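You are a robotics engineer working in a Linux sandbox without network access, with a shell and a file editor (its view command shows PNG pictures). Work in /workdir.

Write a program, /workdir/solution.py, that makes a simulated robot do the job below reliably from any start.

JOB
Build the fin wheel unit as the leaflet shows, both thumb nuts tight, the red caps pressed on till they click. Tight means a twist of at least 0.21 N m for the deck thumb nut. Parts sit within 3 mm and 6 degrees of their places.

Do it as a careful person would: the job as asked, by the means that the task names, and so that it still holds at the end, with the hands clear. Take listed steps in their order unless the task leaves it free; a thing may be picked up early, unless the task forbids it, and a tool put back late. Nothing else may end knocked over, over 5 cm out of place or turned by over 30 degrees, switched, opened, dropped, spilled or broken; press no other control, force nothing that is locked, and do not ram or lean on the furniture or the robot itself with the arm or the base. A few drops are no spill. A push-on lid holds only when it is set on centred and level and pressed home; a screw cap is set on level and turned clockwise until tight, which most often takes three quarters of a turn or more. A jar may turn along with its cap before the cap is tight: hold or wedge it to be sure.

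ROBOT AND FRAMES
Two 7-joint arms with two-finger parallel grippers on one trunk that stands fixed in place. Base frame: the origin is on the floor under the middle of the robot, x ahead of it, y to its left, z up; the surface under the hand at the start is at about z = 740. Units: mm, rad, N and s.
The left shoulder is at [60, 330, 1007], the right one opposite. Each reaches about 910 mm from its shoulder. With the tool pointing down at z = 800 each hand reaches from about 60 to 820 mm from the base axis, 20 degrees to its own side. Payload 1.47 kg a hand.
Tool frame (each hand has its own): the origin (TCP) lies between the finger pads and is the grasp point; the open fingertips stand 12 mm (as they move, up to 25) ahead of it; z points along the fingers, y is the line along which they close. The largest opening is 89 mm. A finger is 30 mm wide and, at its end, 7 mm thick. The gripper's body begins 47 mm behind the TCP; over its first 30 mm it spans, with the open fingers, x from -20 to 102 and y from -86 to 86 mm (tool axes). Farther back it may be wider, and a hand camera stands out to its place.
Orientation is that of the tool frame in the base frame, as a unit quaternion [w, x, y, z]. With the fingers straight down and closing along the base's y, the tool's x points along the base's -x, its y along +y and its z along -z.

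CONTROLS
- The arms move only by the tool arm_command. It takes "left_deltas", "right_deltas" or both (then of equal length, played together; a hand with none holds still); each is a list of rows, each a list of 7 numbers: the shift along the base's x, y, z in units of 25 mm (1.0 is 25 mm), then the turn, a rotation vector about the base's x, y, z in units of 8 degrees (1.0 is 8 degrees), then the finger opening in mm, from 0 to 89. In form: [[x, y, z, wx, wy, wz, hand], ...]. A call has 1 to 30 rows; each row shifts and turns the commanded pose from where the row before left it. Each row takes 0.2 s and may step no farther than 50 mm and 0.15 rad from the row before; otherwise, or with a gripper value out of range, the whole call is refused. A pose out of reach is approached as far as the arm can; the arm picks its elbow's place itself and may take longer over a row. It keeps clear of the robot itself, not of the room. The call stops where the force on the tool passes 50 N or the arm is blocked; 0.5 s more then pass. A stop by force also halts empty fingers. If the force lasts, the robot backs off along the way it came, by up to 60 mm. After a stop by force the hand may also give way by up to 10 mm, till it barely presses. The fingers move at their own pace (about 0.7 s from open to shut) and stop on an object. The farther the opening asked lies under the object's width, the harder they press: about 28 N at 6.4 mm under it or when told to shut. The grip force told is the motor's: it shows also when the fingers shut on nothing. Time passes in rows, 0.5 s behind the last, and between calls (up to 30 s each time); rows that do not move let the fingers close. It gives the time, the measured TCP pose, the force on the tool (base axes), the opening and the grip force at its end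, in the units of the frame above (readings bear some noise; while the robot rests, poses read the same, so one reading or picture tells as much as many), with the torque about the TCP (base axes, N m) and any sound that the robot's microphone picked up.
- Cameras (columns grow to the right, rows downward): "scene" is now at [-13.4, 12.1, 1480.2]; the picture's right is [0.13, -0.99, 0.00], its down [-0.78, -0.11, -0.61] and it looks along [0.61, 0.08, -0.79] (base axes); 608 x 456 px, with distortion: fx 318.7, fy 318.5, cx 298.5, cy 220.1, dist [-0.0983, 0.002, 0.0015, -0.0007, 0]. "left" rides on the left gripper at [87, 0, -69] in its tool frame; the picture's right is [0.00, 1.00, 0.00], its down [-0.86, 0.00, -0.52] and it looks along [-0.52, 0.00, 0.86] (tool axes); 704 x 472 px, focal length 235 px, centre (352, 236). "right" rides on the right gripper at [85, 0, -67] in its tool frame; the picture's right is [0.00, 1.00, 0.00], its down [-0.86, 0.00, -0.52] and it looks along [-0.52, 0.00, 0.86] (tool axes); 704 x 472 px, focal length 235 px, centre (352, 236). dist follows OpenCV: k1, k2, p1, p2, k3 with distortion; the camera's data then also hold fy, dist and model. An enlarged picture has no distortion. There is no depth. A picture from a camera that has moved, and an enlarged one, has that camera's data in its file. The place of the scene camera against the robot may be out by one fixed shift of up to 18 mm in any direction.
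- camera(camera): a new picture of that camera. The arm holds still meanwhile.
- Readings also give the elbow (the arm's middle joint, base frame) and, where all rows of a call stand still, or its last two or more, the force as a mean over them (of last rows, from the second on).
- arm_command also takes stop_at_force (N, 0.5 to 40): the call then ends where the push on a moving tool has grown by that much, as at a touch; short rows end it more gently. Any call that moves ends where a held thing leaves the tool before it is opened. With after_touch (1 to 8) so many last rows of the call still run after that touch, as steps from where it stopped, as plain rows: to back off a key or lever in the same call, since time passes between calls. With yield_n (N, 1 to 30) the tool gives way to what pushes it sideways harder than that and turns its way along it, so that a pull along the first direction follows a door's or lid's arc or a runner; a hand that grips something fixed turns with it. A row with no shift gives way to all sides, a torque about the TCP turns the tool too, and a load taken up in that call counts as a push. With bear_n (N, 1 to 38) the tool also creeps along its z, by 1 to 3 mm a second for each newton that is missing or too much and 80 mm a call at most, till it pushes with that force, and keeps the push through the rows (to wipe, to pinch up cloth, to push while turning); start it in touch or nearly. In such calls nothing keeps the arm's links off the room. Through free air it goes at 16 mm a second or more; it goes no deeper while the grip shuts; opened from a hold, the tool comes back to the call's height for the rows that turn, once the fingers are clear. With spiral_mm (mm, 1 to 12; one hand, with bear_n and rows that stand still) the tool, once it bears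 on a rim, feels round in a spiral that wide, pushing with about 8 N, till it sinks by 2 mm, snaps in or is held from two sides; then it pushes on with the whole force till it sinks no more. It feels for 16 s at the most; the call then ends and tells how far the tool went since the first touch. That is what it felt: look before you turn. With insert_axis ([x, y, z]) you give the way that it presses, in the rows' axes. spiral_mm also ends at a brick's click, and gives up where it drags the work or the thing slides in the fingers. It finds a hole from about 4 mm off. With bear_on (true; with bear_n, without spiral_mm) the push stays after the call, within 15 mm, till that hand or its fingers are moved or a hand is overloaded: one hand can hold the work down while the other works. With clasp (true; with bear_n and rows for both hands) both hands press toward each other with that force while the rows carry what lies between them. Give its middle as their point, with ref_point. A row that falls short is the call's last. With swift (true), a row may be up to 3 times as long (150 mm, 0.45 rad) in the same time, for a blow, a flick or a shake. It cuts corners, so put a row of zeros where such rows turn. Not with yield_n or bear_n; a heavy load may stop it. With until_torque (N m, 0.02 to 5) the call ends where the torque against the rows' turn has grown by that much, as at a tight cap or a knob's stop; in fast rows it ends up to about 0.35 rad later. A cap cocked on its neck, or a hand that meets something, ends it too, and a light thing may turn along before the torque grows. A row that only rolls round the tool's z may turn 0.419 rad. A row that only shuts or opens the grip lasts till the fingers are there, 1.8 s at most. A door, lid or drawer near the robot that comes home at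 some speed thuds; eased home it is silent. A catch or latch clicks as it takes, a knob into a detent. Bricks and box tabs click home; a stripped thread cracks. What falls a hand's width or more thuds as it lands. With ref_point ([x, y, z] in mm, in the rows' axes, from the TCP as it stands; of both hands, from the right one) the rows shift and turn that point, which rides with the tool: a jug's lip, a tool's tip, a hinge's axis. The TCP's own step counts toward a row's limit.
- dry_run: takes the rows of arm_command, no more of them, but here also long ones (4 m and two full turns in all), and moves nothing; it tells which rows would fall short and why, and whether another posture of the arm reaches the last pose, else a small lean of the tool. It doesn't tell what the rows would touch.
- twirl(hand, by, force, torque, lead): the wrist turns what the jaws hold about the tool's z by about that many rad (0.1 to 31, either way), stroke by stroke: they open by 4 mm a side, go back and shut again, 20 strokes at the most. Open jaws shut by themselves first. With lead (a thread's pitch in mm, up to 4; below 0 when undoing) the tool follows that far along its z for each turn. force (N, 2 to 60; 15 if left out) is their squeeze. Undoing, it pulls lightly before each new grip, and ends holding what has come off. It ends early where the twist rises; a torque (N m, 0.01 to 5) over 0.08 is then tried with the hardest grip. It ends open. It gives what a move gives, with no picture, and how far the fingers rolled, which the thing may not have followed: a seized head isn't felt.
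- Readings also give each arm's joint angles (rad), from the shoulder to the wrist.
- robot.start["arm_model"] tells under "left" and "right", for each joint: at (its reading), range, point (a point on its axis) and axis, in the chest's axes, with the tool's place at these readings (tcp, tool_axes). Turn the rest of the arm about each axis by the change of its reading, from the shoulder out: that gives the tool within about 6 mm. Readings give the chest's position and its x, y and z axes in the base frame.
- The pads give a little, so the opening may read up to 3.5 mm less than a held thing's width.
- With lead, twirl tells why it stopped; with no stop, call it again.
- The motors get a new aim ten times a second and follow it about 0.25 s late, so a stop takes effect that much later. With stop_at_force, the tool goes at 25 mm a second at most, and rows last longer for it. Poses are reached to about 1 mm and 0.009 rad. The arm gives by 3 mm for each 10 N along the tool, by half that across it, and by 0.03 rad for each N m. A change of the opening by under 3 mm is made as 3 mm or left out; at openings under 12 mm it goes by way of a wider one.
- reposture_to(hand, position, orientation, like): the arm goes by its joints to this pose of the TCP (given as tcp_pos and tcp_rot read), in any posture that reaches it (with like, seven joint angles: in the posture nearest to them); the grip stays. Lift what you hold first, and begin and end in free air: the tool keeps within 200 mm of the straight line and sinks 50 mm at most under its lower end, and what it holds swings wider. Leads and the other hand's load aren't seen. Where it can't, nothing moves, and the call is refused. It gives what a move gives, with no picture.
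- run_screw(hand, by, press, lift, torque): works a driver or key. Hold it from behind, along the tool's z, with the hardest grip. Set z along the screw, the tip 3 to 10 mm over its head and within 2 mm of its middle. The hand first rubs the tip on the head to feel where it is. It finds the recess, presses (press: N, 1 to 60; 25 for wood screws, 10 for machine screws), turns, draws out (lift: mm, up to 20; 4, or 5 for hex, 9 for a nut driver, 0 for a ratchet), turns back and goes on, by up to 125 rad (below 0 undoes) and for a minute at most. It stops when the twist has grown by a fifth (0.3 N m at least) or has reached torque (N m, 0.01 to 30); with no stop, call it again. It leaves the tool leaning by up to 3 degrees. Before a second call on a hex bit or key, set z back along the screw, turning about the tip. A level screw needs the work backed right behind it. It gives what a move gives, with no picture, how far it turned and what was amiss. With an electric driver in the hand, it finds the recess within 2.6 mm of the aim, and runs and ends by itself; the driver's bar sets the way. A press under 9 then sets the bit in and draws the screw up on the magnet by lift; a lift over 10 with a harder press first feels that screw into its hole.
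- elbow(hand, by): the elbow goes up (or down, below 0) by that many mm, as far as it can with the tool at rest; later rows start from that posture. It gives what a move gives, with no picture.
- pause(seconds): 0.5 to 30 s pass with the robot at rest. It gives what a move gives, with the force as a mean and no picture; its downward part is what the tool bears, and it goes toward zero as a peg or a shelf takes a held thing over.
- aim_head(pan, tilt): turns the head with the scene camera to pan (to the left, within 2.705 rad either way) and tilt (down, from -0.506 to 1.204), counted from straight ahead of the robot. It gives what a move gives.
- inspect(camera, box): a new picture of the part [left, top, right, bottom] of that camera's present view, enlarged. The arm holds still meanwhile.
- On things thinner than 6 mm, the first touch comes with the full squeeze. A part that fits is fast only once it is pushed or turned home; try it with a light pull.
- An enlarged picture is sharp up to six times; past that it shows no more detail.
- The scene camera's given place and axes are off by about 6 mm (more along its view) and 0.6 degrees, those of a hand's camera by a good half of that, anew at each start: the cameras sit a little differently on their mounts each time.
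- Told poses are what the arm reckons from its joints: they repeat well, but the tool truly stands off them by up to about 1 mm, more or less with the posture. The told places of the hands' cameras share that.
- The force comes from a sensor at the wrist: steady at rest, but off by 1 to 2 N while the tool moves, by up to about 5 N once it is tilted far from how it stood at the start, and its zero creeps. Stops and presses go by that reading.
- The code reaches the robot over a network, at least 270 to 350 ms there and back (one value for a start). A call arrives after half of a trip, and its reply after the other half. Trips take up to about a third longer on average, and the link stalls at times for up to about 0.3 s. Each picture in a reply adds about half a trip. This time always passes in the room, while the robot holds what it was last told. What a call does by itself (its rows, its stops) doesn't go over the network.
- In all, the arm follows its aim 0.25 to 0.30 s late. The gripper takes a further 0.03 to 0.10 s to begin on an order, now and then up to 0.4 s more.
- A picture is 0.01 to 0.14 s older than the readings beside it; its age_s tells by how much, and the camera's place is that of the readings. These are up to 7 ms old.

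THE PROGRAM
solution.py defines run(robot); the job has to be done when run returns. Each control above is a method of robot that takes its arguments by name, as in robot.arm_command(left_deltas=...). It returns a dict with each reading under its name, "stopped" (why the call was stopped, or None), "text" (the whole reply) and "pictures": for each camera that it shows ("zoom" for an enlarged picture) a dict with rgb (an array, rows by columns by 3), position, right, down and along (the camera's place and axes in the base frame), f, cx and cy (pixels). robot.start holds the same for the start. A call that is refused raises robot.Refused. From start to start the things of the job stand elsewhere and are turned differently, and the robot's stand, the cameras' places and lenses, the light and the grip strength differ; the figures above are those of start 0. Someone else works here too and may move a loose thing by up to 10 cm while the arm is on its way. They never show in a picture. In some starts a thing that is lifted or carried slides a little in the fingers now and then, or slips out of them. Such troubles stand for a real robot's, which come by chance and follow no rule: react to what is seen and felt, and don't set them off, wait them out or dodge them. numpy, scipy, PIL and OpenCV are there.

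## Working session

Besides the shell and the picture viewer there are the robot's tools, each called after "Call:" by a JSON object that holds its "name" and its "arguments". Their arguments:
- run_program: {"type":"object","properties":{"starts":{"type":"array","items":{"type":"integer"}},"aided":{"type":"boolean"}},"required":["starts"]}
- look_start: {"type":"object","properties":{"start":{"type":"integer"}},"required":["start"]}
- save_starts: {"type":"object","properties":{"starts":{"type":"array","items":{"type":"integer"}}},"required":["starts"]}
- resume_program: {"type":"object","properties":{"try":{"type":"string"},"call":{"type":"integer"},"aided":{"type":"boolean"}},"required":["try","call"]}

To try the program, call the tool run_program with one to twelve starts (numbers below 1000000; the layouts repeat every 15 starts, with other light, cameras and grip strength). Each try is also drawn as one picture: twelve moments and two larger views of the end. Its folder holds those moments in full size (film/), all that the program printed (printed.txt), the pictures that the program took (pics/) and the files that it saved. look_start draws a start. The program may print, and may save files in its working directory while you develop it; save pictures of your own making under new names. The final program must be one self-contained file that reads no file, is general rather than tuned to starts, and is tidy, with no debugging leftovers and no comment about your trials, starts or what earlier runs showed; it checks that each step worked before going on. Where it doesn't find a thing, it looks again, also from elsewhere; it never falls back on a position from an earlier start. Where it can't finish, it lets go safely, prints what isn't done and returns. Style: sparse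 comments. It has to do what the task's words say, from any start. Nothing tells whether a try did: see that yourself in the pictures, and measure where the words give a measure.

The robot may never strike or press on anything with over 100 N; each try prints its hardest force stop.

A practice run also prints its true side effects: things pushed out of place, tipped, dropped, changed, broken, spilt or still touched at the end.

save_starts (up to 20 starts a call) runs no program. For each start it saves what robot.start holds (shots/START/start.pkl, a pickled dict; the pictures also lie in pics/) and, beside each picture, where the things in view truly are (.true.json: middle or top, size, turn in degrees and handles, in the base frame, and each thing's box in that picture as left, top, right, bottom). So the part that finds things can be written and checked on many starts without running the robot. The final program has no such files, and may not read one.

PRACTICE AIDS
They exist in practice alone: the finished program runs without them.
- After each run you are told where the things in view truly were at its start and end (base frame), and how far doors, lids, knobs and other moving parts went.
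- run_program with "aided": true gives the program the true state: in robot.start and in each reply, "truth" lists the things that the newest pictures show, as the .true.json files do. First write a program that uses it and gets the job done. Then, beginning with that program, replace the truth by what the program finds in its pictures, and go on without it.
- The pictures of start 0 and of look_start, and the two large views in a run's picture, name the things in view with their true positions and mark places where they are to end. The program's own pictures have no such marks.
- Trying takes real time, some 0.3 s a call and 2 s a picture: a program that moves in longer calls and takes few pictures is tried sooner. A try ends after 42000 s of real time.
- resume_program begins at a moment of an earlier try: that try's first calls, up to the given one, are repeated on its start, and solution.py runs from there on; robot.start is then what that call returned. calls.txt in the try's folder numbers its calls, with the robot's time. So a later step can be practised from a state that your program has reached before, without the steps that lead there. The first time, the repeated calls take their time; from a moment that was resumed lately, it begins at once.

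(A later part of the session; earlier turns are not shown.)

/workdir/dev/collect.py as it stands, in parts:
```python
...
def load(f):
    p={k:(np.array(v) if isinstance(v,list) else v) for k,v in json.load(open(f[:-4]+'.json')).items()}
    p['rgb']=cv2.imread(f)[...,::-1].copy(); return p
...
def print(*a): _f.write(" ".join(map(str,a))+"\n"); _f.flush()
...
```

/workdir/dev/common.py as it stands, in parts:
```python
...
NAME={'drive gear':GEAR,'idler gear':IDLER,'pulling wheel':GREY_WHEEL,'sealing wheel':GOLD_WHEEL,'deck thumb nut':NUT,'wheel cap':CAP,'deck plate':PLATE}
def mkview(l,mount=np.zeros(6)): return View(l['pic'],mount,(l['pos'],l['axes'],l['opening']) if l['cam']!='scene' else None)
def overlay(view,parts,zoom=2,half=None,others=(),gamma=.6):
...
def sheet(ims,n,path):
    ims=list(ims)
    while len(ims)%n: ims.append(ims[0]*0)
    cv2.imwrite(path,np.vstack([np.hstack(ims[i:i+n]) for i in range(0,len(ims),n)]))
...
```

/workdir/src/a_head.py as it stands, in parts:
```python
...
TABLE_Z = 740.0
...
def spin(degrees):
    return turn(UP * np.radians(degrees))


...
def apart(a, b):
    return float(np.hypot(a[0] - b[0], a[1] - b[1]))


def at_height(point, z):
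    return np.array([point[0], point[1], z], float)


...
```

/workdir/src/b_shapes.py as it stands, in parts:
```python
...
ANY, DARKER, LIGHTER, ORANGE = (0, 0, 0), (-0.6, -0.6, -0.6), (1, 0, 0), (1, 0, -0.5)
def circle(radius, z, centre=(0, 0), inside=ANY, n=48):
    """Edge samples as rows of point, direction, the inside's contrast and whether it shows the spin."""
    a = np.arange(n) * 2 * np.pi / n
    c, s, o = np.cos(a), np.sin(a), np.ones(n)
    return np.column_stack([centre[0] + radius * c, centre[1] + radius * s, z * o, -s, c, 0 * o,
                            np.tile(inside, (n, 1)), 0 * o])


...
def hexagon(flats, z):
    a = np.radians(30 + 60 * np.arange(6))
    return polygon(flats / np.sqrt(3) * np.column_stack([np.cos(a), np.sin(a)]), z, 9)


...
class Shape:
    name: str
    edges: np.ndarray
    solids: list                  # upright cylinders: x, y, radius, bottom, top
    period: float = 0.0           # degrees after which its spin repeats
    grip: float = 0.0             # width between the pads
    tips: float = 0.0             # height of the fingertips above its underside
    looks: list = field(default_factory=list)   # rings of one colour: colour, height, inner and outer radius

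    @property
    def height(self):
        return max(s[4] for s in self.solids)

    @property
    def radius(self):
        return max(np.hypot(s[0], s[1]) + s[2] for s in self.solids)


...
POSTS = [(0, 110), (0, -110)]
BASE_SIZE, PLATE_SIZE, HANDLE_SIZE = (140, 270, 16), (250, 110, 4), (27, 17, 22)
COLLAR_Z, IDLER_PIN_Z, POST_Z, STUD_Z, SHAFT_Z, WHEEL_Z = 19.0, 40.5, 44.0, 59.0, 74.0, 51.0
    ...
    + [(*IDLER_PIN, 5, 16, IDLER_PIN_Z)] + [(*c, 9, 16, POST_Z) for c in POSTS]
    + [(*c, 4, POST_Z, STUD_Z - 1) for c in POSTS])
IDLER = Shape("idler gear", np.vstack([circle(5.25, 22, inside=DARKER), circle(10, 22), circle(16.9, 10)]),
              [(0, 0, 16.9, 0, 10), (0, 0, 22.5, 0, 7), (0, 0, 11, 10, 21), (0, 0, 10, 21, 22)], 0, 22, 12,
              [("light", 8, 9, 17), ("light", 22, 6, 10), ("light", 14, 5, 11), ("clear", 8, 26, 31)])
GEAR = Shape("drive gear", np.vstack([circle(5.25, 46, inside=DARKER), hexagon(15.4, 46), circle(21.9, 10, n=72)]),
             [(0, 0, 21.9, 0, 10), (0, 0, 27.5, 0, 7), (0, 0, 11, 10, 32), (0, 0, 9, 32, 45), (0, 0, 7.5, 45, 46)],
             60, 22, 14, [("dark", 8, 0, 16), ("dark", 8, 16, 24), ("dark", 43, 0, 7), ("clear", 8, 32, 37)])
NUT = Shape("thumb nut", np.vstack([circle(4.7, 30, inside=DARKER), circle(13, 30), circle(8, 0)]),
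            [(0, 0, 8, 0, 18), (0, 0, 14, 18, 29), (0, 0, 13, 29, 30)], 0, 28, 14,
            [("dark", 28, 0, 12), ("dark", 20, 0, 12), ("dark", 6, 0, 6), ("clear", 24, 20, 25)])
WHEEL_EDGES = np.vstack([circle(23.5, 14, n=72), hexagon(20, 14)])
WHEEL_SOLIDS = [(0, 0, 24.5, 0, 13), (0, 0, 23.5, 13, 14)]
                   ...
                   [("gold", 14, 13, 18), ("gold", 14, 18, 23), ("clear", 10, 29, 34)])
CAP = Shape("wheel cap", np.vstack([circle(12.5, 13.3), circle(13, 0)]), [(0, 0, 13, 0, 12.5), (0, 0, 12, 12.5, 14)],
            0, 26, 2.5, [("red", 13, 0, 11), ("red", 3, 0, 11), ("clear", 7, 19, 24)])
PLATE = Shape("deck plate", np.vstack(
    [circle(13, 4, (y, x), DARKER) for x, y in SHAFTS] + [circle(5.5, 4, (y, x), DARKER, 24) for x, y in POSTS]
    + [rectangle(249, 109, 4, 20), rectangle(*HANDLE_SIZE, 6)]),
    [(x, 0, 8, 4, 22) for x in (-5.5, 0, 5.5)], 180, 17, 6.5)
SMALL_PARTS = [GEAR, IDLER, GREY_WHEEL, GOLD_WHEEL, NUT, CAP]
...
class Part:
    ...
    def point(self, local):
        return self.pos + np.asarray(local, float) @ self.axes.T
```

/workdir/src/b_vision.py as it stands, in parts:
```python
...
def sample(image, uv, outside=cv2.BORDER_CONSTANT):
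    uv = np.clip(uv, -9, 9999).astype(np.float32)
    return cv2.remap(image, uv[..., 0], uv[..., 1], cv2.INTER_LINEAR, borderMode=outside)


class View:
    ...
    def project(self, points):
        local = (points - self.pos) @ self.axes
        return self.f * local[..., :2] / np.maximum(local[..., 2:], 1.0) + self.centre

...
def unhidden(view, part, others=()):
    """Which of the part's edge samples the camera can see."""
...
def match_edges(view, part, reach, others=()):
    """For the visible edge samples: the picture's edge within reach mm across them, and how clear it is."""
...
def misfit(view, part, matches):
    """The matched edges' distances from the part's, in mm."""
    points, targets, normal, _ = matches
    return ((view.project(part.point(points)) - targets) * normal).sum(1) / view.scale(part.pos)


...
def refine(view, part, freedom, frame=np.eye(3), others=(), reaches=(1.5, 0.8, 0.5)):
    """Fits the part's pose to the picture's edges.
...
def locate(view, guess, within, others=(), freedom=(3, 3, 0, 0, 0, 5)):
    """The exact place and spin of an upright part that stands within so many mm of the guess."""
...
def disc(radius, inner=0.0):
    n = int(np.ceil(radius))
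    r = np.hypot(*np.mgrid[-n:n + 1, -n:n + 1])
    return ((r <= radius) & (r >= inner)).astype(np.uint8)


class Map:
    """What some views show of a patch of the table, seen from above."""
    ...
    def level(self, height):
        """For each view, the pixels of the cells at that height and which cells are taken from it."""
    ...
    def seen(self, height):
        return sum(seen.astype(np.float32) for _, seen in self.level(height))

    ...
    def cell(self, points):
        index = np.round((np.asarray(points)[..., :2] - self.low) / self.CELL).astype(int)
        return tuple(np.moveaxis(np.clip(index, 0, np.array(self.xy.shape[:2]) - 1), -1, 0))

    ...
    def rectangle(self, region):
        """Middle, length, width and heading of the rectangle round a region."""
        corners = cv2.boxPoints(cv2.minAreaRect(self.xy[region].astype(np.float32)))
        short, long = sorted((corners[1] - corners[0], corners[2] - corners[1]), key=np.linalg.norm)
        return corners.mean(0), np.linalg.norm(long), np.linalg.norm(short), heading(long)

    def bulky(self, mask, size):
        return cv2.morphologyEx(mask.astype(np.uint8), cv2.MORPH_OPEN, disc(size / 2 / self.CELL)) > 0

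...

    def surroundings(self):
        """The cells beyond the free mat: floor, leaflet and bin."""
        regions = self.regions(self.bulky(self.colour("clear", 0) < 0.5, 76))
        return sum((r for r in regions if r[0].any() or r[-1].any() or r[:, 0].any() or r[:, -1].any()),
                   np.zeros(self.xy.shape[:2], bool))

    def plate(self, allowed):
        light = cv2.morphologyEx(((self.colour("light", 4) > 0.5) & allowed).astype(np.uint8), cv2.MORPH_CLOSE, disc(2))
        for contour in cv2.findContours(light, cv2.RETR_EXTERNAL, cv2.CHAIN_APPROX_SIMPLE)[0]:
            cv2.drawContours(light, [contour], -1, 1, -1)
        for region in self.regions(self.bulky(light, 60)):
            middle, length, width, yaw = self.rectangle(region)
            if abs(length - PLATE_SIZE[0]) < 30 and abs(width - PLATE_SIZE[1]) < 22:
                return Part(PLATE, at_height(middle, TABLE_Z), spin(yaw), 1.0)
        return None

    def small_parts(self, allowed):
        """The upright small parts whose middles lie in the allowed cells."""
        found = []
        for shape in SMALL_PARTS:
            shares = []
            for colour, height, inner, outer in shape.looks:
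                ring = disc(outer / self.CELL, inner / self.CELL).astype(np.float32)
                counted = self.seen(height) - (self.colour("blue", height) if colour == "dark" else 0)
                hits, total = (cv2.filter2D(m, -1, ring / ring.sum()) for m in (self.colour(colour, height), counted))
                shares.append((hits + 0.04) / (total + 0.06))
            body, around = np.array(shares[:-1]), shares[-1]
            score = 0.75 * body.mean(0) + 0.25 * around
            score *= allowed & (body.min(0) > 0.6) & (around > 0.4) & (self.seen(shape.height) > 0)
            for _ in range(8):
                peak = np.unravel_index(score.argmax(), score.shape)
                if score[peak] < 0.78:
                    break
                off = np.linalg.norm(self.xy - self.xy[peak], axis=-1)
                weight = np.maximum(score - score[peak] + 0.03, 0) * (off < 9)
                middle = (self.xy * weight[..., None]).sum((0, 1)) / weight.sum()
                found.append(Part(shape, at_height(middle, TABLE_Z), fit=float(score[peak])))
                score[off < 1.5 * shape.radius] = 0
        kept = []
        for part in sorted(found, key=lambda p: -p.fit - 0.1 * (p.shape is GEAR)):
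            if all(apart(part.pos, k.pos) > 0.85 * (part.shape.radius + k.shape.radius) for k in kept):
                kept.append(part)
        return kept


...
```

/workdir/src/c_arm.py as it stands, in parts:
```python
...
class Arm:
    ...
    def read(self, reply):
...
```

View /workdir/start0/pics/000_scene.png

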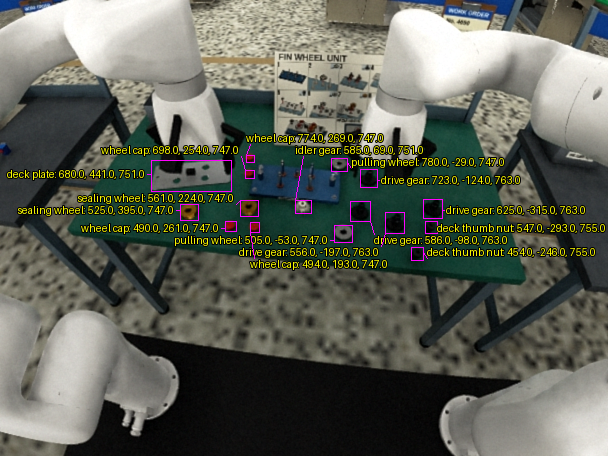

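```bash
cd /workdir && cat dev/t4.py dev/t6.py; ls runs shots pics | head -80; ls runs/008_start3* | head; ls runs/008_start3*/pics | head -40
```

```text
exec(open('/workdir/dev/common.py').read())
np.set_printoptions(precision=2,suppress=True,linewidth=200)
cal={}
for f in sorted(glob.glob('runs/00[78]*/log.pkl')):
    L=pickle.load(open(f,'rb')); t0=time.time()
    tiles=[mkview(l) for l in L if l['tag']=='tile']; tiles=[tiles[1],tiles[0],tiles[2]]
    b=Map(tiles,(450,-400),(900,400)).base(); s=f'{f[5:16]} {b.pos[:2]} {b.fit:.2f}'
    C={}
    for side in ('left','right'):
        m,bb,g=calibrate([mkview(l) for l in L if l['tag']=='cal' and l['cam']==side],b,np.zeros(6),(50,50,2,10))
        C[side]=m,bb.pos,bb.axes; s+=f' | {m[:3]} {bb.pos} {bb.yaw:.2f} {g}'
    m,b2,g=calibrate(tiles[:1],bb,np.zeros(6),(0,0,0,0)); C['scene']=m,bb.pos,bb.axes
    print(s,'|',m[:3].round(),g,round(time.time()-t0,1)); cal[f]=C
pickle.dump(cal,open('dev/cal.pkl','wb'))
exec(open('/workdir/dev/common.py').read())
cal=pickle.load(open('dev/cal.pkl','rb')); res={}; ims=[]
for f,C in cal.items():
    L=pickle.load(open(f,'rb')); truth=L[0]['truth']; t0=time.time()
    tiles=[mkview(l,C['scene'][0]) for l in L if l['tag']=='tile']; tiles=[tiles[1],tiles[0],tiles[2]]
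    b=C['scene'][1]; M=Map(tiles,b[:2]-(330,720),b[:2]+(400,720)); out=M.surroundings()
    ok=~out&~(np.all(abs(M.xy-b[:2])<(70,135),-1))
    P=M.small_parts(ok)+[M.plate(ok)]
    def cmp(P,truth):
        e=[];used=set();miss=[]
        for t in truth:
            c=[p for p in P if p and p.shape is NAME[t['name']] and apart(p.pos,t['centre'])<16]
            if c: e.append(apart(c[0].pos,t['centre'])); used.add(c[0])
            else: miss.append((t['name'],t['centre']))
        return round(max(e,default=0),1),miss,[(p.shape.name,p.pos.round(),round(p.fit,2)) for p in P if p and p not in used],round(min([p.fit for p in used],default=0),2)
    print(f[5:16],cmp(P,truth),round(time.time()-t0,1))
    im=(np.dstack([M.colour('dark',0),M.colour('green',0),out*1.])*255).astype('u1'); ims.append(im[::-1,::-1])
    for l in L:
        if l['tag']!='hover': continue
        v=mkview(l,C[l['cam']][0]); t=min(truth,key=lambda t:np.linalg.norm(v.project(np.array(t['centre']))-v.centre))
        c=np.array(t['centre']); sh=NAME[t['name']]
        M2=Map([v],c[:2]-200,c[:2]+200); ok2=ok[M.cell(M2.xy)]
        r=cmp(M2.small_parts(ok2),[t for t in truth if t['name']!='deck plate' and v.shows(np.array(t['centre'])+[[20,0,0],[-20,0,0],[0,20,0],[0,-20,0]]).all()])
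        if r[1] or r[2]: print('   hover',r)
        g=Part(sh,at_height(c,C[l['cam']][1][2])+[3,-2,0],spin(t['yaw']+1 if sh is PLATE else 0))
        p=locate(v,g,7); q=refine(v,p,(3,3,5,0,0,2*(sh.period>0)))
        res.setdefault(sh.name,[]).append([*(p.pos-c)[:2],wrap(p.yaw-t['yaw'],sh.period or 1e-9),p.fit,q.pos[2]-g.pos[2]])
for k,r in res.items():
    r=np.array(r); print(k,len(r),'mean',r.mean(0),'std',r.std(0),'max',abs(r[:,:3]).max(0),'minfit',r[:,3].min().round(2))
sheet(ims[:6],3,'pics/c.png')
pics:
c.png
d.png
leaf.png
leaf0.png
ortho.png
scenes_a.png
scenes_b.png

runs:
002_start0
003_start6
004_start4
005_start6
006_start6
007_start0
007_start1
007_start2
008_start11
008_start13
008_start3
008_start4
008_start5
008_start7
008_start8

shots:
0
1
10
11
12
13
14
2
3
4
5
6
7
8
9
calls.txt
dbg.txt
film
film.png
log.pkl
pics
printed.txt
solution.py
000_left.json
000_left.png
000_right.json
000_right.png
000_scene.json
000_scene.png
012_scene.json
012_scene.png
013_zoom.json
013_zoom.png
014_zoom.json
014_zoom.png
015_zoom.json
015_zoom.png
018_zoom.json
018_zoom.png
020_zoom.json
020_zoom.png
023_zoom.json
023_zoom.png
025_zoom.json
025_zoom.png
028_left.json
028_left.png
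029_zoom.json
029_zoom.png
031_left.json
031_left.png
032_zoom.json
032_zoom.png
035_left.json
035_left.png
036_zoom.json
036_zoom.png
040_zoom.json
040_zoom.png
042_zoom.json
042_zoom.png
045_zoom.json
045_zoom.png
```

```bash
cd /workdir && ls shots/0 shots/0/pics; python3 -c "
import json
t=json.load(open('shots/0/pics/000_scene.true.json'))
t=t['things'] if isinstance(t,dict) and 'things' in t else t
print(type(t))
for x in (t if isinstance(t,list) else t.items())[:16:3]: print(x)
"; cat runs/008_start3/printed.txt | cut -c1-400 | head -20
```

```text
shots/0:
pics
start.pkl

shots/0/pics:
000_left.json
000_left.png
000_left.true.json
000_right.json
000_right.png
000_right.true.json
000_scene.json
000_scene.png
000_scene.true.json
<class 'list'>
{'name': 'drive gear', 'centre': [586.0, -98.0, 763.0], 'size': [55.0, 55.0, 46.0], 'yaw': 96.0, 'tilt': 0, 'foot_top_z': [740.0, 786.0], 'box': [350, 201, 370, 221]}
{'name': 'sealing wheel', 'centre': [561.0, 224.0, 747.0], 'size': [49.0, 49.0, 14.0], 'yaw': -47.0, 'tilt': 0, 'foot_top_z': [740.0, 754.0], 'box': [240, 200, 258, 216]}
{'name': 'drive gear', 'centre': [723.0, -124.0, 763.0], 'size': [55.0, 55.0, 46.0], 'yaw': -127.0, 'tilt': 0, 'foot_top_z': [740.0, 786.0], 'box': [360, 169, 377, 187]}
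{'name': 'deck plate', 'centre': [680.0, 441.0, 751.0], 'size': [250.0, 110.0, 22.0], 'yaw': -75.0, 'tilt': 0, 'foot_top_z': [740.0, 762.0], 'box': [151, 160, 231, 191]}
{'name': 'wheel cap', 'centre': [698.0, 254.0, 747.0], 'size': [26.0, 26.0, 14.0], 'yaw': -116.0, 'tilt': 0, 'foot_top_z': [740.0, 754.0], 'box': [245, 170, 254, 178]}
{'name': 'deck thumb nut', 'centre': [547.0, -293.0, 755.0], 'size': [28.0, 28.0, 30.0], 'yaw': -42.0, 'tilt': 0, 'foot_top_z': [740.0, 770.0], 'box': [425, 221, 437, 233]}
```

```bash
cd /workdir && cat > dev/t7.py <<'E'
exec(open('/workdir/dev/common.py').read())
cal=pickle.load(open('dev/cal.pkl','rb')); ims={}
for f,C in list(cal.items())[:4]:
    L=pickle.load(open(f,'rb')); truth=L[0]['truth']
    for l in L:
        if l['tag']!='hover': continue
        v=mkview(l,C[l['cam']][0]); t=min(truth,key=lambda t:np.linalg.norm(v.project(np.array(t['centre']))-v.centre))
        c=np.array(t['centre']); sh=NAME[t['name']]
        g=Part(sh,at_height(c,C[l['cam']][1][2]),spin(t['yaw']+1 if sh is PLATE else 0))
        p=locate(v,g,5)
        ims.setdefault(sh.name,[]).append(overlay(v,[p],4,sh.radius*1.5 if sh is not PLATE else 70))
sheet([ims[k][i] for i in (0,2) for k in ('wheel cap','deck plate','idler gear','thumb nut')],4,'pics/c.png')
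E
python3 dev/t7.py
```

```text
(no output)
```

View /workdir/pics/c.png

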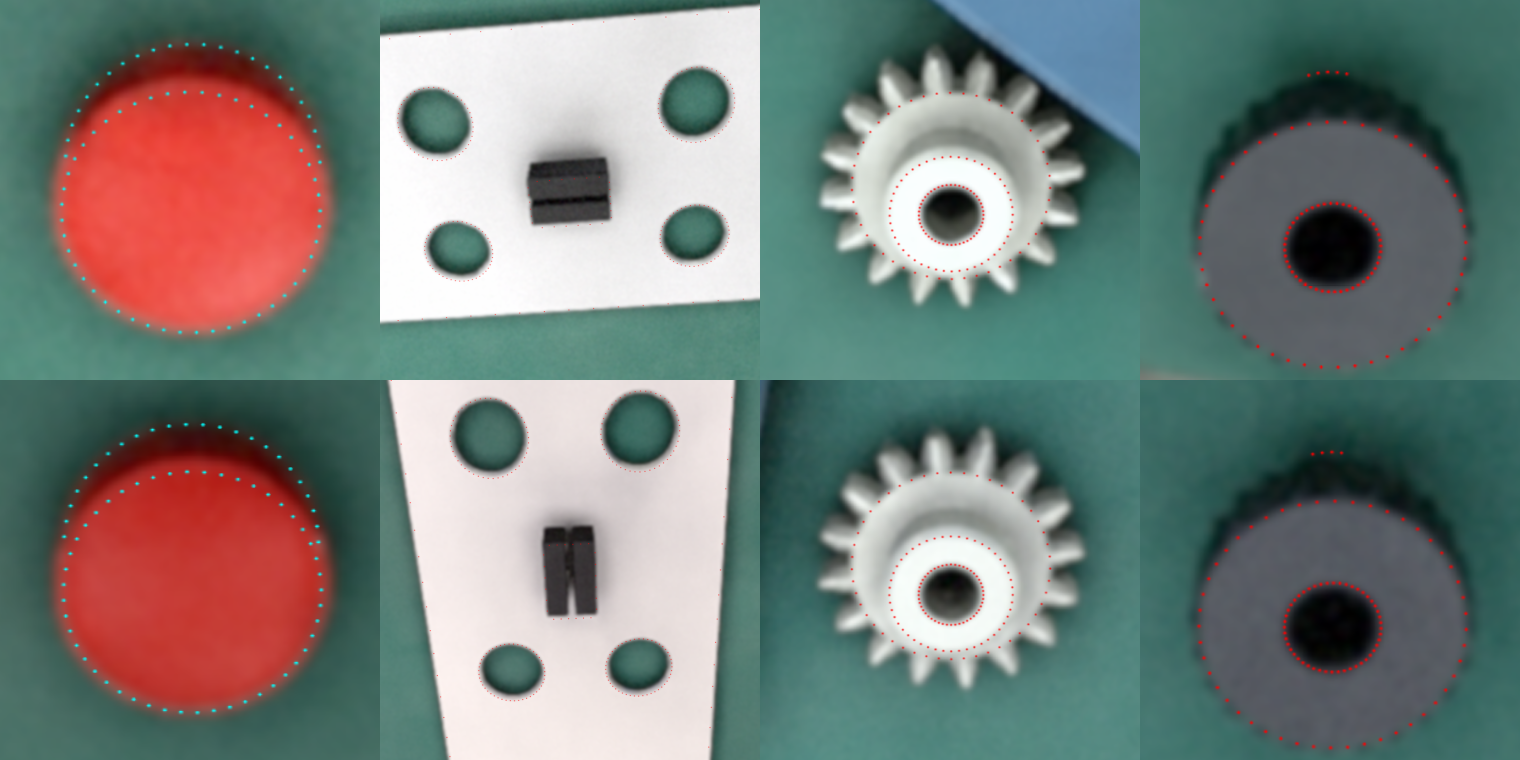

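```bash
cd /workdir && cat > dev/t8.py <<'E'
exec(open('/workdir/dev/common.py').read())
from scipy.optimize import least_squares
cal=pickle.load(open('dev/cal.pkl','rb'))
def mk(sh,e): return Shape(sh.name,e,sh.solids,sh.period)
M={CAP:(lambda p:np.vstack([circle(p[0],14),circle(p[1],0)]),[13,13]),
 IDLER:(lambda p:np.vstack([circle(p[0],22,inside=DARKER),circle(p[1],22),circle(p[2],10)]),[5.25,10.7,16.9]),
 GEAR:(lambda p:np.vstack([circle(p[0],46,inside=DARKER),hexagon(p[1],46),circle(p[2],10,n=72)]),[5.25,15.4,21.9]),
 NUT:(lambda p:np.vstack([circle(p[0],30,inside=DARKER),circle(p[1],30)]),[4.7,13]),
 GREY_WHEEL:(lambda p:np.vstack([circle(p[0],14,n=72),hexagon(p[1],14)]),[23.5,20]),
 GOLD_WHEEL:(lambda p:np.vstack([circle(p[0],14,n=72),hexagon(p[1],14)]),[23.5,20]),
 PLATE:(lambda p:np.vstack([circle(p[0],4,(y,x),DARKER) for x,y in SHAFTS]+[circle(p[1],4,(y,x),DARKER,24) for x,y in POSTS]+[rectangle(p[2],p[3],4,20),rectangle(p[4],p[5],22,6)]),[12.4,5.5,249,109,27,17])}
res={}
for f,C in cal.items():
    L=pickle.load(open(f,'rb')); truth=L[0]['truth']
    for l in L:
        if l['tag']!='hover': continue
        v=mkview(l,C[l['cam']][0]); t=min(truth,key=lambda t:np.linalg.norm(v.project(np.array(t['centre']))-v.centre))
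        c=np.array(t['centre']); sh=NAME[t['name']]; fn,p0=M[sh]; p=np.array(p0,float)
        g=Part(mk(sh,fn(p)),at_height(c,740),spin(t['yaw'])); g=refine(v,g,(3,3,0,0,0,2*(sh.period>0)),reaches=(2,1.5,1))
        for it in range(3):
            s=mk(sh,fn(p)); g=Part(s,g.pos,g.axes); keep=unhidden(v,g); m=match_edges(v,g,.9)
            def err(x):
                pts=fn(x[3:])[keep,:3]; q=Part(s,g.pos+[x[0],x[1],0],spin(x[2])@g.axes)
                return np.r_[misfit(v,q,(pts,*m[1:]))*m[3],.1*(x[3:]-p0),.01*x[2]]
            x=least_squares(err,np.r_[0,0,0,p],loss='cauchy',f_scale=.2).x; p=x[3:]; g=Part(s,g.pos+[x[0],x[1],0],spin(x[2])@g.axes)
        g=refine(v,Part(mk(sh,fn(p)),g.pos,g.axes),(3,3,0,0,0,2*(sh.period>0)))
        res.setdefault(sh.name,[]).append([*p,g.fit,*(g.pos-c)[:2]])
for k,r in res.items(): r=np.array(r); print(k,len(r),np.median(r,0),r.std(0))
E
python3 dev/t8.py
```

```text
sealing wheel 14 [23.73 19.92  0.94 -0.09 -0.1 ] [0.11 0.15 0.05 0.64 0.77]
deck plate 10 [ 12.46   4.53 251.08 110.4   27.29  17.58   0.74  -0.5    0.75] [0.27 0.31 0.83 0.43 0.54 0.61 0.06 0.65 0.8 ]
wheel cap 11 [13.04 12.35  1.    0.82 -0.02] [0.07 0.08 0.   0.52 0.82]
drive gear 12 [ 5.26 15.09 21.94  0.97 -0.44  0.52] [0.05 0.11 0.09 0.04 0.58 1.  ]
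pulling wheel 14 [23.74 19.96  0.9  -0.19  0.46] [0.11 0.11 0.05 0.6  0.94]
idler gear 10 [ 5.04 11.29 16.9   0.79 -0.3   0.72] [0.08 0.4  0.08 0.04 0.7  0.92]
thumb nut 10 [ 4.68 13.04  0.97 -0.57  0.63] [0.08 0.06 0.04 0.65 1.08]
```

```bash
cd /workdir && python3 - <<'E'
import re
s=open('src/b_shapes.py').read()
s=s.replace("circle(5.25, 22, inside=DARKER), circle(10, 22), circle(16.9, 10)","circle(5.1, 22, inside=DARKER), circle(11, 22), circle(16.9, 10)")
s=s.replace("hexagon(15.4, 46)","hexagon(15.1, 46)").replace("circle(13, 30), circle(8, 0)]","circle(13, 30)]")
s=s.replace("circle(23.5, 14, n=72)","circle(23.7, 14, n=72)").replace("circle(12.5, 13.3), circle(13, 0)]), [(0, 0, 13, 0, 12.5), (0, 0, 12, 12.5, 14)]","circle(13, 14), circle(12.35, 0)]), [(0, 0, 12.3, 0, 6), (0, 0, 13, 6, 14)]")
s=s.replace("circle(13, 4, (y, x), DARKER)","circle(12.45, 4, (y, x), DARKER)").replace("circle(5.5, 4, (y, x), DARKER, 24)","circle(4.5, 4, (y, x), DARKER, 24)").replace("rectangle(249, 109, 4, 20)","rectangle(250.4, 110.3, 4, 20)")
s=s.replace("(27, 17, 22)","(27, 17.5, 22)")
s=s.replace("""    looks: list = field(default_factory=list)   # rings of one colour: colour, height, inner and outer radius
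""","""    looks: list = field(default_factory=list)   # rings of one colour: colour, height, inner and outer radius
    slab: tuple = ()              # length, width and thickness of a flat body
""")
s=s.replace("""    + [(*c, 4, POST_Z, STUD_Z - 1) for c in POSTS])""","""    + [(*c, 4, POST_Z, STUD_Z - 1) for c in POSTS], slab=BASE_SIZE)""")
s=s.replace("""    [(x, 0, 8, 4, 22) for x in (-5.5, 0, 5.5)], 180, 17, 6.5)""","""    [(x, y, 4.7, 4, 22) for x in (-9.3, -3, 3, 9.3) for y in (-4.5, 4.5)], 180, 17.5, 6.5, slab=PLATE_SIZE)""")
s=s.replace("""        return self.pos + np.asarray(local, float) @ self.axes.T
""","""        return self.pos + np.asarray(local, float) @ self.axes.T

    def carried_by(self, frame):
        \"\"\"This part, given in the frame, in base coordinates.\"\"\"
        return Part(self.shape, frame.point(self.pos), frame.axes @ self.axes, self.fit)

    def seen_from(self, frame):
        return Part(self.shape, (self.pos - frame.pos) @ frame.axes, frame.axes.T @ self.axes, self.fit)

    def gap(self, points):
        \"\"\"How far points are from the part and the room under it.\"\"\"
        x, y, z = np.moveaxis((points - self.pos) @ self.axes, -1, 0)
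        gaps = [(np.hypot(x - a, y - b) - radius, z - top) for a, b, radius, _, top in self.shape.solids]
        if self.shape.slab:
            length, width, thickness = self.shape.slab
            gaps.append((np.maximum(abs(x) - length / 2, abs(y) - width / 2), z - thickness))
        return np.min([np.maximum(beside, above) for beside, above in gaps], axis=0)
""")
open('src/b_shapes.py','w').write(s)
E
sed -n 60,130p src/b_shapes.py | head -5; python3 - <<'E'
exec(open('/workdir/dev/common.py').read())
cal=pickle.load(open('dev/cal.pkl','rb')); ims=[]
for f,C in list(cal.items()):
    L=pickle.load(open(f,'rb')); truth=L[0]['truth']
    tiles=[mkview(l,C['scene'][0]) for l in L if l['tag']=='tile']; tiles=[tiles[1],tiles[0],tiles[2]]
    b=C['scene'][1]; M=Map(tiles,b[:2]-(330,720),b[:2]+(400,720)); out=M.surroundings()
    rgb=sum(sample(v.image,uv)*seen[...,None] for v,(uv,seen) in zip(M.views,M.level(0)))
    im=(255*(rgb[...,::-1]/255)**.6).astype('u1').copy()
    cs=cv2.findContours(out.astype('u1'),cv2.RETR_LIST,cv2.CHAIN_APPROX_NONE)[0]; cv2.drawContours(im,cs,-1,(255,0,255),1)
    ims.append(im[::-1,::-1])
sheet(ims[:8],2,'pics/c.png')
E
```

```text
    [circle(9.8, COLLAR_Z, c, ORANGE, 32) for c in SHAFTS + [IDLER_PIN]]
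    + [circle(2.6, SHAFT_Z, c, LIGHTER, 16) for c in SHAFTS]
    + [circle(3.05, STUD_Z, c, LIGHTER, 16) for c in POSTS]),
    [(*c, 5, 16, 66) for c in SHAFTS] + [(*c, 4, 66, SHAFT_Z - 1.4) for c in SHAFTS]
    + [(*IDLER_PIN, 5, 16, IDLER_PIN_Z)] + [(*c, 9, 16, POST_Z) for c in POSTS]
```

View /workdir/pics/c.png

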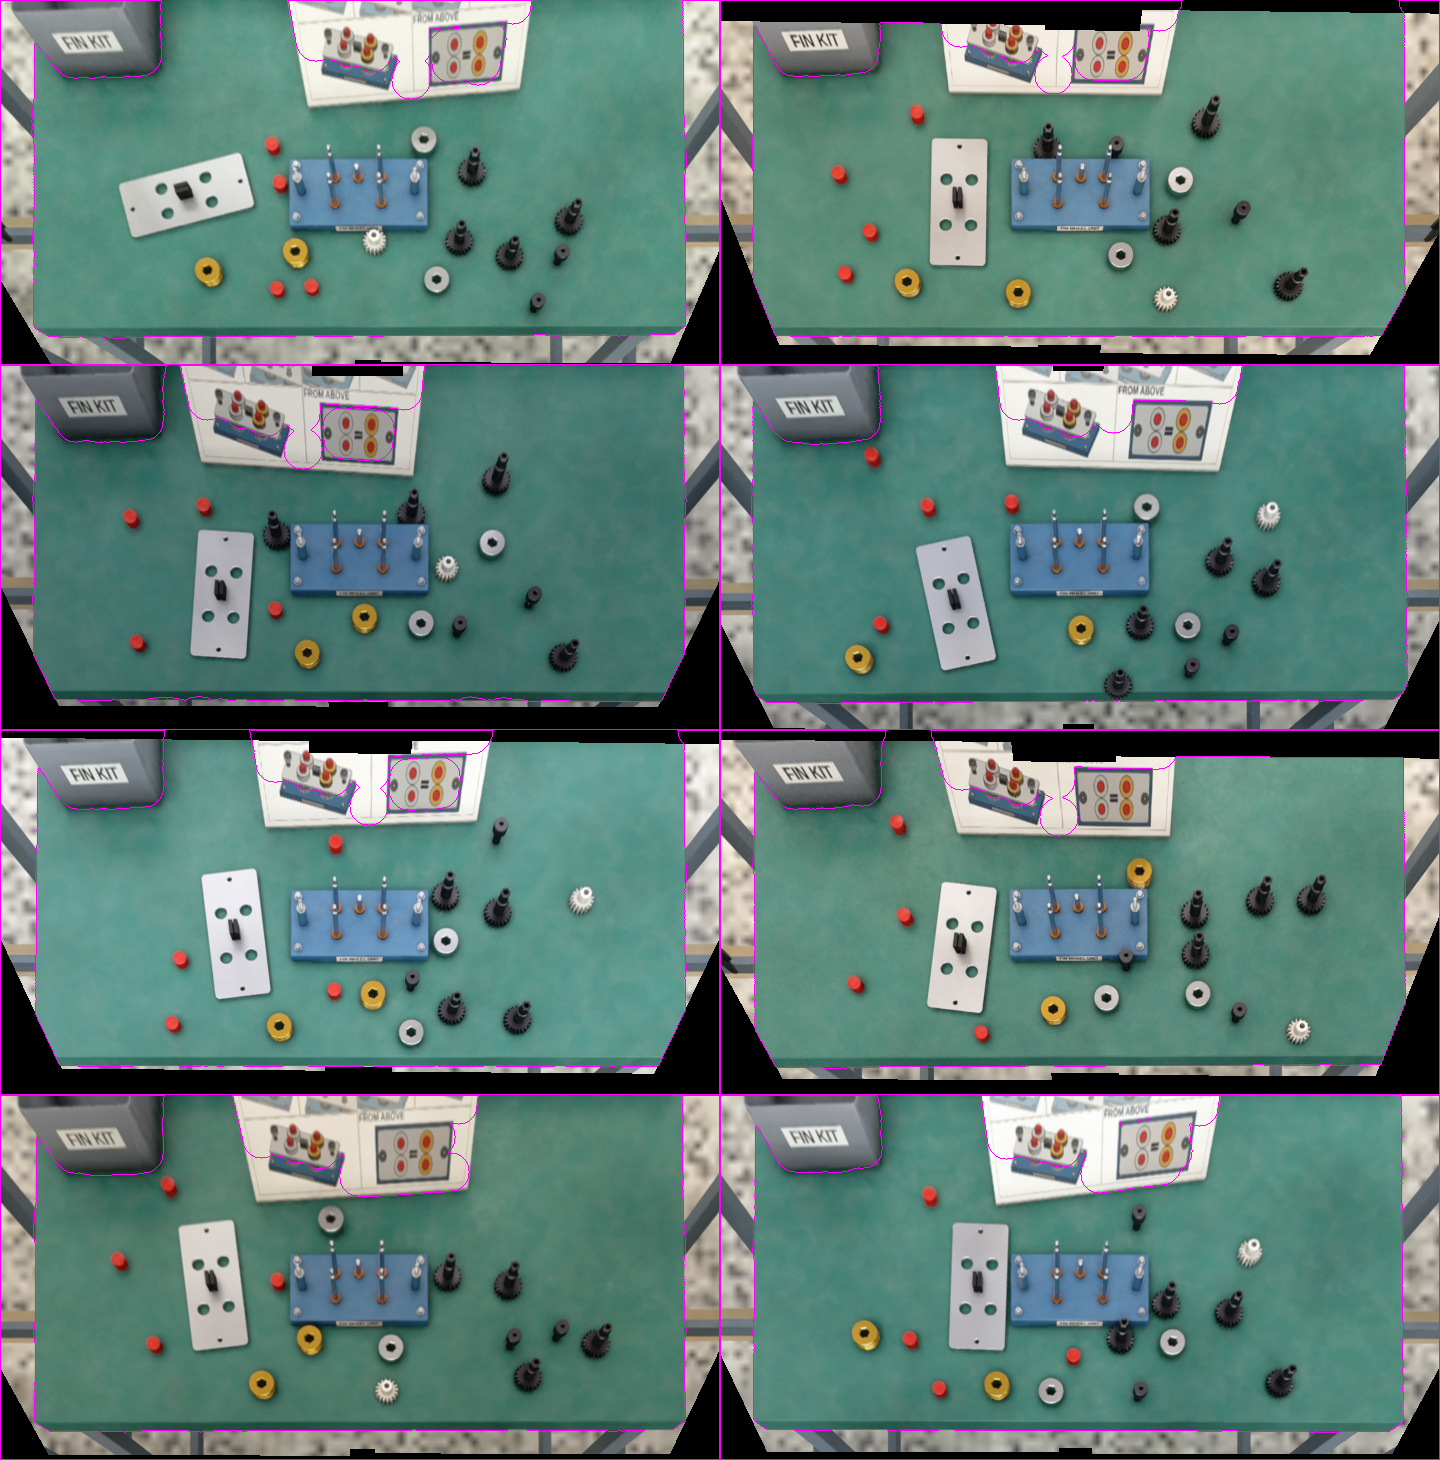

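```bash
cd /workdir && python3 - <<'E'
s=open('src/b_vision.py').read()
a=s.index("    def surroundings(self):"); b=s.index("    def plate(self, allowed):")
s=s[:a]+'''    def near(self, part, margin):
        """The cells within a margin of the part's footprint."""
        return part.gap(np.dstack([self.xy, np.full(self.xy.shape[:2], TABLE_Z)])) < margin

    def grown(self, mask, margin):
        return cv2.dilate(mask.astype(np.uint8), disc(margin / self.CELL)) > 0

    def surroundings(self, base):
        """The cells beyond the free mat: floor, leaflet and bin."""
        other = (self.colour("green", 0) < 0.5) & ~self.near(base, 30)
        regions = self.regions(self.bulky(cv2.morphologyEx(other.astype(np.uint8), cv2.MORPH_CLOSE, disc(1)), 80))
        outer = [r for r in regions if r[0].any() or r[-1].any() or r[:, 0].any() or r[:, -1].any()]
        outer = np.any(outer + [other & False], axis=0)
        return outer | (self.grown(outer, 12) & other)

'''+s[b:]
s=s.replace('''    def small_parts(self, allowed):
        """The upright small parts whose middles lie in the allowed cells."""
        found = []
        for shape in SMALL_PARTS:''','''    def small_parts(self, allowed, shapes):
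        """The upright parts of these shapes whose middles lie in the allowed cells."""
        found = []
        for shape in shapes:''')
s=s.replace('''            shares = []
            for colour, height, inner, outer in shape.looks:''','''            shares, evidence = [], 1
            for colour, height, inner, outer in shape.looks:''')
s=s.replace('''                shares.append((hits + 0.04) / (total + 0.06))
''','''                shares.append((hits + 0.04) / (total + 0.06))
                evidence = np.minimum(evidence, hits + (colour == "clear"))
''')
s=s.replace("(around > 0.4) & (self.seen(shape.height) > 0)","(around > 0.4) & (evidence > 0.3)")
open('src/b_vision.py','w').write(s)
E
cat > dev/t6.py <<'E'
exec(open('/workdir/dev/common.py').read())
cal=pickle.load(open('dev/cal.pkl','rb')); res={}; ims=[]
def cmp(P,truth):
    e=[];used=set();miss=[]
    for t in truth:
        c=[p for p in P if p and p.shape is NAME[t['name']] and apart(p.pos,t['centre'])<16]
        if c: e.append(apart(c[0].pos,t['centre'])); used.add(c[0])
        else: miss.append((t['name'][:8],t['centre'][:2]))
    return round(max(e,default=0),1),miss,[(p.shape.name[:5],*map(int,p.pos[:2]),round(p.fit,2)) for p in P if p and p not in used],round(min([p.fit for p in used],default=0),2)
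for f,C in cal.items():
    L=pickle.load(open(f,'rb')); truth=L[0]['truth']; t0=time.time()
    tiles=[mkview(l,C['scene'][0]) for l in L if l['tag']=='tile']; tiles=[tiles[1],tiles[0],tiles[2]]
    b=Part(BASE,*C['scene'][1:]); M=Map(tiles,b.pos[:2]-(330,720),b.pos[:2]+(400,720)); out=M.surroundings(b)
    pl=M.plate(~out); ok=~M.grown(out,8)&~M.near(b,4)&~M.near(pl,10)
    P=M.small_parts(ok,SMALL_PARTS)+[pl]
    print(f[5:16],cmp(P,truth),round(time.time()-t0,1))
    rgb=sum(sample(v.image,uv)*seen[...,None] for v,(uv,seen) in zip(M.views,M.level(0)))
    im=(255*(rgb[...,::-1]/255)**.6).astype('u1').copy()
    cs=cv2.findContours(out.astype('u1'),cv2.RETR_LIST,cv2.CHAIN_APPROX_NONE)[0]; cv2.drawContours(im,cs,-1,(255,0,255),1); ims.append(im[::-1,::-1])
    for l in L:
        if l['tag']!='wide': continue
        v=mkview(l,C[l['cam']][0]); c=l['pos']
        M2=Map([v],c[:2]-200,c[:2]+200); whole=~M2.grown((M2.seen(0)*M2.seen(46))==0,26)
        ok2=ok[M.cell(M2.xy)]&whole
        r=cmp(M2.small_parts(ok2,SMALL_PARTS),[t for t in truth if t['name']!='deck plate' and not M2.grown(~whole,6)[M2.cell(t['centre'])] and abs(np.array(t['centre'])-c)[:2].max()<170])
        if r[1] or r[2]: print('   wide',r[1:3])
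sheet(ims[:4],2,'pics/c.png')
E
python3 dev/t6.py | cut -c1-230
```

```text
007_start0/ (3.5, [], [], 0.87) 1.6
   wide ([], [('idler', 421, 58, 0.8), ('idler', 424, 321, 0.79), ('idler', 424, 258, 0.78), ('idler', 424, 193, 0.78)])
   wide ([], [('wheel', 773, 270, 0.97), ('wheel', 697, 256, 0.89)])
   wide ([], [('seali', 526, 390, 0.95), ('idler', 420, 262, 0.78)])
   wide ([], [('drive', 720, -121, 0.98), ('drive', 627, -297, 0.89), ('idler', 421, -97, 0.8), ('idler', 423, 51, 0.78), ('idler', 423, 95, 0.78)])
   wide ([], [('drive', 724, -108, 0.8), ('idler', 618, -227, 0.84), ('idler', 610, -189, 0.79)])
   wide ([], [('drive', 721, -116, 0.92), ('wheel', 489, 264, 0.93), ('pulli', 779, -25, 0.92), ('idler', 424, -38, 0.78), ('idler', 423, 29, 0.78), ('idler', 424, -126, 0.78)])
   wide ([], [('pulli', 505, -49, 0.86), ('idler', 418, -430, 0.78)])
007_start1/ (4.0, [], [], 0.91) 1.4
   wide ([('deck thu', [755.0, -167.0])], [('drive', 749, -169, 0.89)])
   wide ([], [('seali', 503, 238, 0.95), ('idler', 422, 399, 0.79), ('idler', 422, 341, 0.78)])
   wide ([], [('idler', 425, -216, 0.79), ('idler', 426, -352, 0.79)])
   wide ([('deck thu', [755.0, -167.0])], [('drive', 815, -347, 0.98), ('drive', 749, -164, 0.88)])
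   wide ([], [('thumb', 586, -272, 0.81), ('idler', 420, -104, 0.79)])
   wide ([('deck thu', [755.0, -167.0])], [('drive', 819, -343, 0.94), ('drive', 749, -162, 0.88), ('pulli', 553, -176, 0.88)])
007_start2/ (7.0, [], [], 0.93) 1.4
   wide ([], [('seali', 558, -9, 0.98), ('idler', 418, -68, 0.78), ('idler', 418, -22, 0.78), ('idler', 419, 162, 0.78)])
   wide ([], [('seali', 568, -10, 0.78)])
   wide ([], [('drive', 713, 160, 0.82), ('wheel', 578, 162, 0.91), ('thumb', 676, 140, 0.8), ('idler', 425, 217, 0.79), ('idler', 426, 275, 0.78), ('idler', 426, 341, 0.78)])
   wide ([], [('seali', 561, -6, 0.91), ('idler', 425, 250, 0.78)])
   wide ([], [('drive', 770, -106, 0.92)])
   wide ([], [('pulli', 704, -259, 0.97), ('thumb', 535, -189, 0.97), ('idler', 421, -117, 0.78), ('idler', 421, 60, 0.78), ('idler', 422, -251, 0.78)])
   wide ([], [('drive', 754, -95, 0.93), ('wheel', 575, 165, 0.98), ('idler', 422, -30, 0.78), ('idler', 421, 90, 0.78), ('idler', 422, -121, 0.78)])
   wide ([], [('drive', 758, -105, 0.94)])
   wide ([], [('seali', 560, -13, 0.91), ('idler', 421, 1, 0.78), ('idler', 421, -176, 0.78)])
008_start11 (4.7, [], [], 0.92) 1.5
   wide ([], [('idler', 426, 200, 0.79)])
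   wide ([], [('wheel', 784, 300, 0.88), ('thumb', 748, -63, 0.79)])
   wide ([], [('idler', 420, 1, 0.78)])
   wide ([], [('drive', 671, -274, 0.98), ('drive', 438, -72, 0.82), ('seali', 540, -13, 0.89), ('idler', 421, -291, 0.78)])
   wide ([], [('idler', 420, 187, 0.78), ('idler', 420, 91, 0.78)])
   wide ([], [('drive', 548, -123, 0.95)])
008_start13 (8.3, [], [], 0.92) 1.4
   wide ([], [('wheel', 546, 48, 0.98), ('wheel', 603, 347, 0.79), ('idler', 420, 214, 0.78), ('idler', 418, 23, 0.78)])
   wide ([], [('wheel', 544, 47, 0.85)])
   wide ([], [('seali', 477, 153, 0.91), ('idler', 423, 58, 0.79), ('idler', 425, 211, 0.78), ('idler', 422, -57, 0.78)])
   wide ([], [('thumb', 559, -115, 0.86), ('idler', 418, -310, 0.78), ('idler', 419, -350, 0.78), ('idler', 419, -488, 0.78)])
   wide ([], [('thumb', 559, -98, 0.96), ('seali', 476, 152, 0.9), ('thumb', 714, -149, 0.83), ('idler', 421, 72, 0.78), ('idler', 421, -191, 0.78), ('idler', 421, -41, 0.78)])
   wide ([], [('thumb', 851, -273, 0.95)])
   wide ([], [('drive', 511, -180, 0.96), ('drive', 699, -268, 0.96), ('thumb', 711, -171, 0.8), ('idler', 423, 43, 0.79), ('idler', 423, 91, 0.79), ('idler', 423, -199, 0.78)])
008_start3/ (4.7, [('deck thu', [597.0, 7.0])], [('drive', 600, 7, 0.86)], 0.9) 1.5
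   wide ([], [('idler', 420, 235, 0.79)])
   wide ([], [('wheel', 464, 292, 0.91), ('thumb', 693, 239, 0.78)])
   wide ([], [('drive', 618, -124, 0.95), ('drive', 695, -121, 0.92), ('idler', 418, 222, 0.78), ('idler', 420, -151, 0.78)])
   wide ([('drive ge', [619.0, -130.0])], [('drive', 697, -120, 0.9), ('drive', 635, -120, 0.8), ('idler', 964, -119, 0.85), ('idler', 612, -218, 0.84), ('idler', 570, -112, 0.83)])
   wide ([], [('pulli', 534, -134, 0.87)])
   wide ([], [('thumb', 636, -117, 0.85), ('idler', 422, 200, 0.78)])
008_start4/ (5.1, [], [], 0.91) 1.4
   wide ([], [('thumb', 714, -92, 0.91), ('thumb', 748, -26, 0.81)])
   wide ([], [('seali', 491, 239, 0.91)])
   wide ([], [('wheel', 735, 525, 0.93), ('seali', 495, 246, 0.81)])
   wide ([], [('seali', 497, 241, 0.9)])
   wide ([], [('idler', 421, -89, 0.79)])
   wide ([], [('idler', 423, 91, 0.78), ('idler', 423, 179, 0.78)])
   wide ([], [('drive', 682, -244, 0.98), ('idler', 424, -315, 0.78)])
008_start5/ (6.1, [], [], 0.92) 1.4
   wide ([], [('thumb', 468, -165, 0.97)])
   wide ([], [('wheel', 575, 283, 0.97)])
   wide ([], [('wheel', 545, -37, 0.86)])
   wide ([], [('seali', 490, 116, 0.9)])
   wide ([], [('drive', 646, -341, 0.84), ('wheel', 545, -38, 0.89)])
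   wide ([], [('wheel', 545, -36, 0.94)])
   wide ([], [('drive', 649, -216, 0.92), ('pulli', 569, -229, 0.8), ('idler', 422, -49, 0.78)])
   wide ([], [('drive', 576, -134, 0.92), ('pulli', 474, 5, 0.92), ('wheel', 539, -41, 0.81), ('thumb', 613, -327, 0.78)])
008_start7/ (6.7, [], [], 0.93) 1.5
   wide ([], [('seali', 476, 189, 0.93)])
   wide ([], [('seali', 448, 21, 0.87), ('idler', 420, 245, 0.78)])
   wide ([], [('wheel', 660, 359, 0.93), ('seali', 480, 194, 0.91), ('wheel', 573, -15, 0.86)])
   wide ([], [('idler', 626, -359, 0.87), ('seali', 452, 11, 0.84)])
   wide ([], [('idler', 419, -431, 0.78), ('idler', 419, -558, 0.78), ('idler', 418, -601, 0.78)])
   wide ([], [('drive', 732, -296, 0.95), ('drive', 558, -175, 0.9), ('pulli', 480, -423, 0.92), ('idler', 425, -277, 0.86), ('idler', 426, -356, 0.86), ('idler', 426, -441, 0.81), ('thumb', 723, -243, 0.79)])
   wide ([], [('drive', 558, -170, 0.94)])
008_start8/ (4.5, [], [], 0.92) 1.6
   wide ([], [('drive', 763, -69, 0.96), ('thumb', 748, 156, 0.89), ('thumb', 750, 97, 0.89), ('thumb', 748, 188, 0.84)])
   wide ([], [('seali', 535, 180, 0.94), ('wheel', 467, 181, 0.93)])
   wide ([], [('pulli', 768, 131, 0.83)])
   wide ([], [('pulli', 540, 72, 0.98), ('seali', 476, 379, 0.86), ('idler', 419, 240, 0.78), ('idler', 419, 189, 0.78)])
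   wide ([], [('idler', 420, -53, 0.79), ('idler', 423, -221, 0.78)])
   wide ([], [('thumb', 736, -60, 0.89), ('idler', 419, 152, 0.79), ('idler', 421, -24, 0.78)])
   wide ([], [('idler', 418, -151, 0.78)])
   wide ([], [('idler', 417, -29, 0.78)])
```

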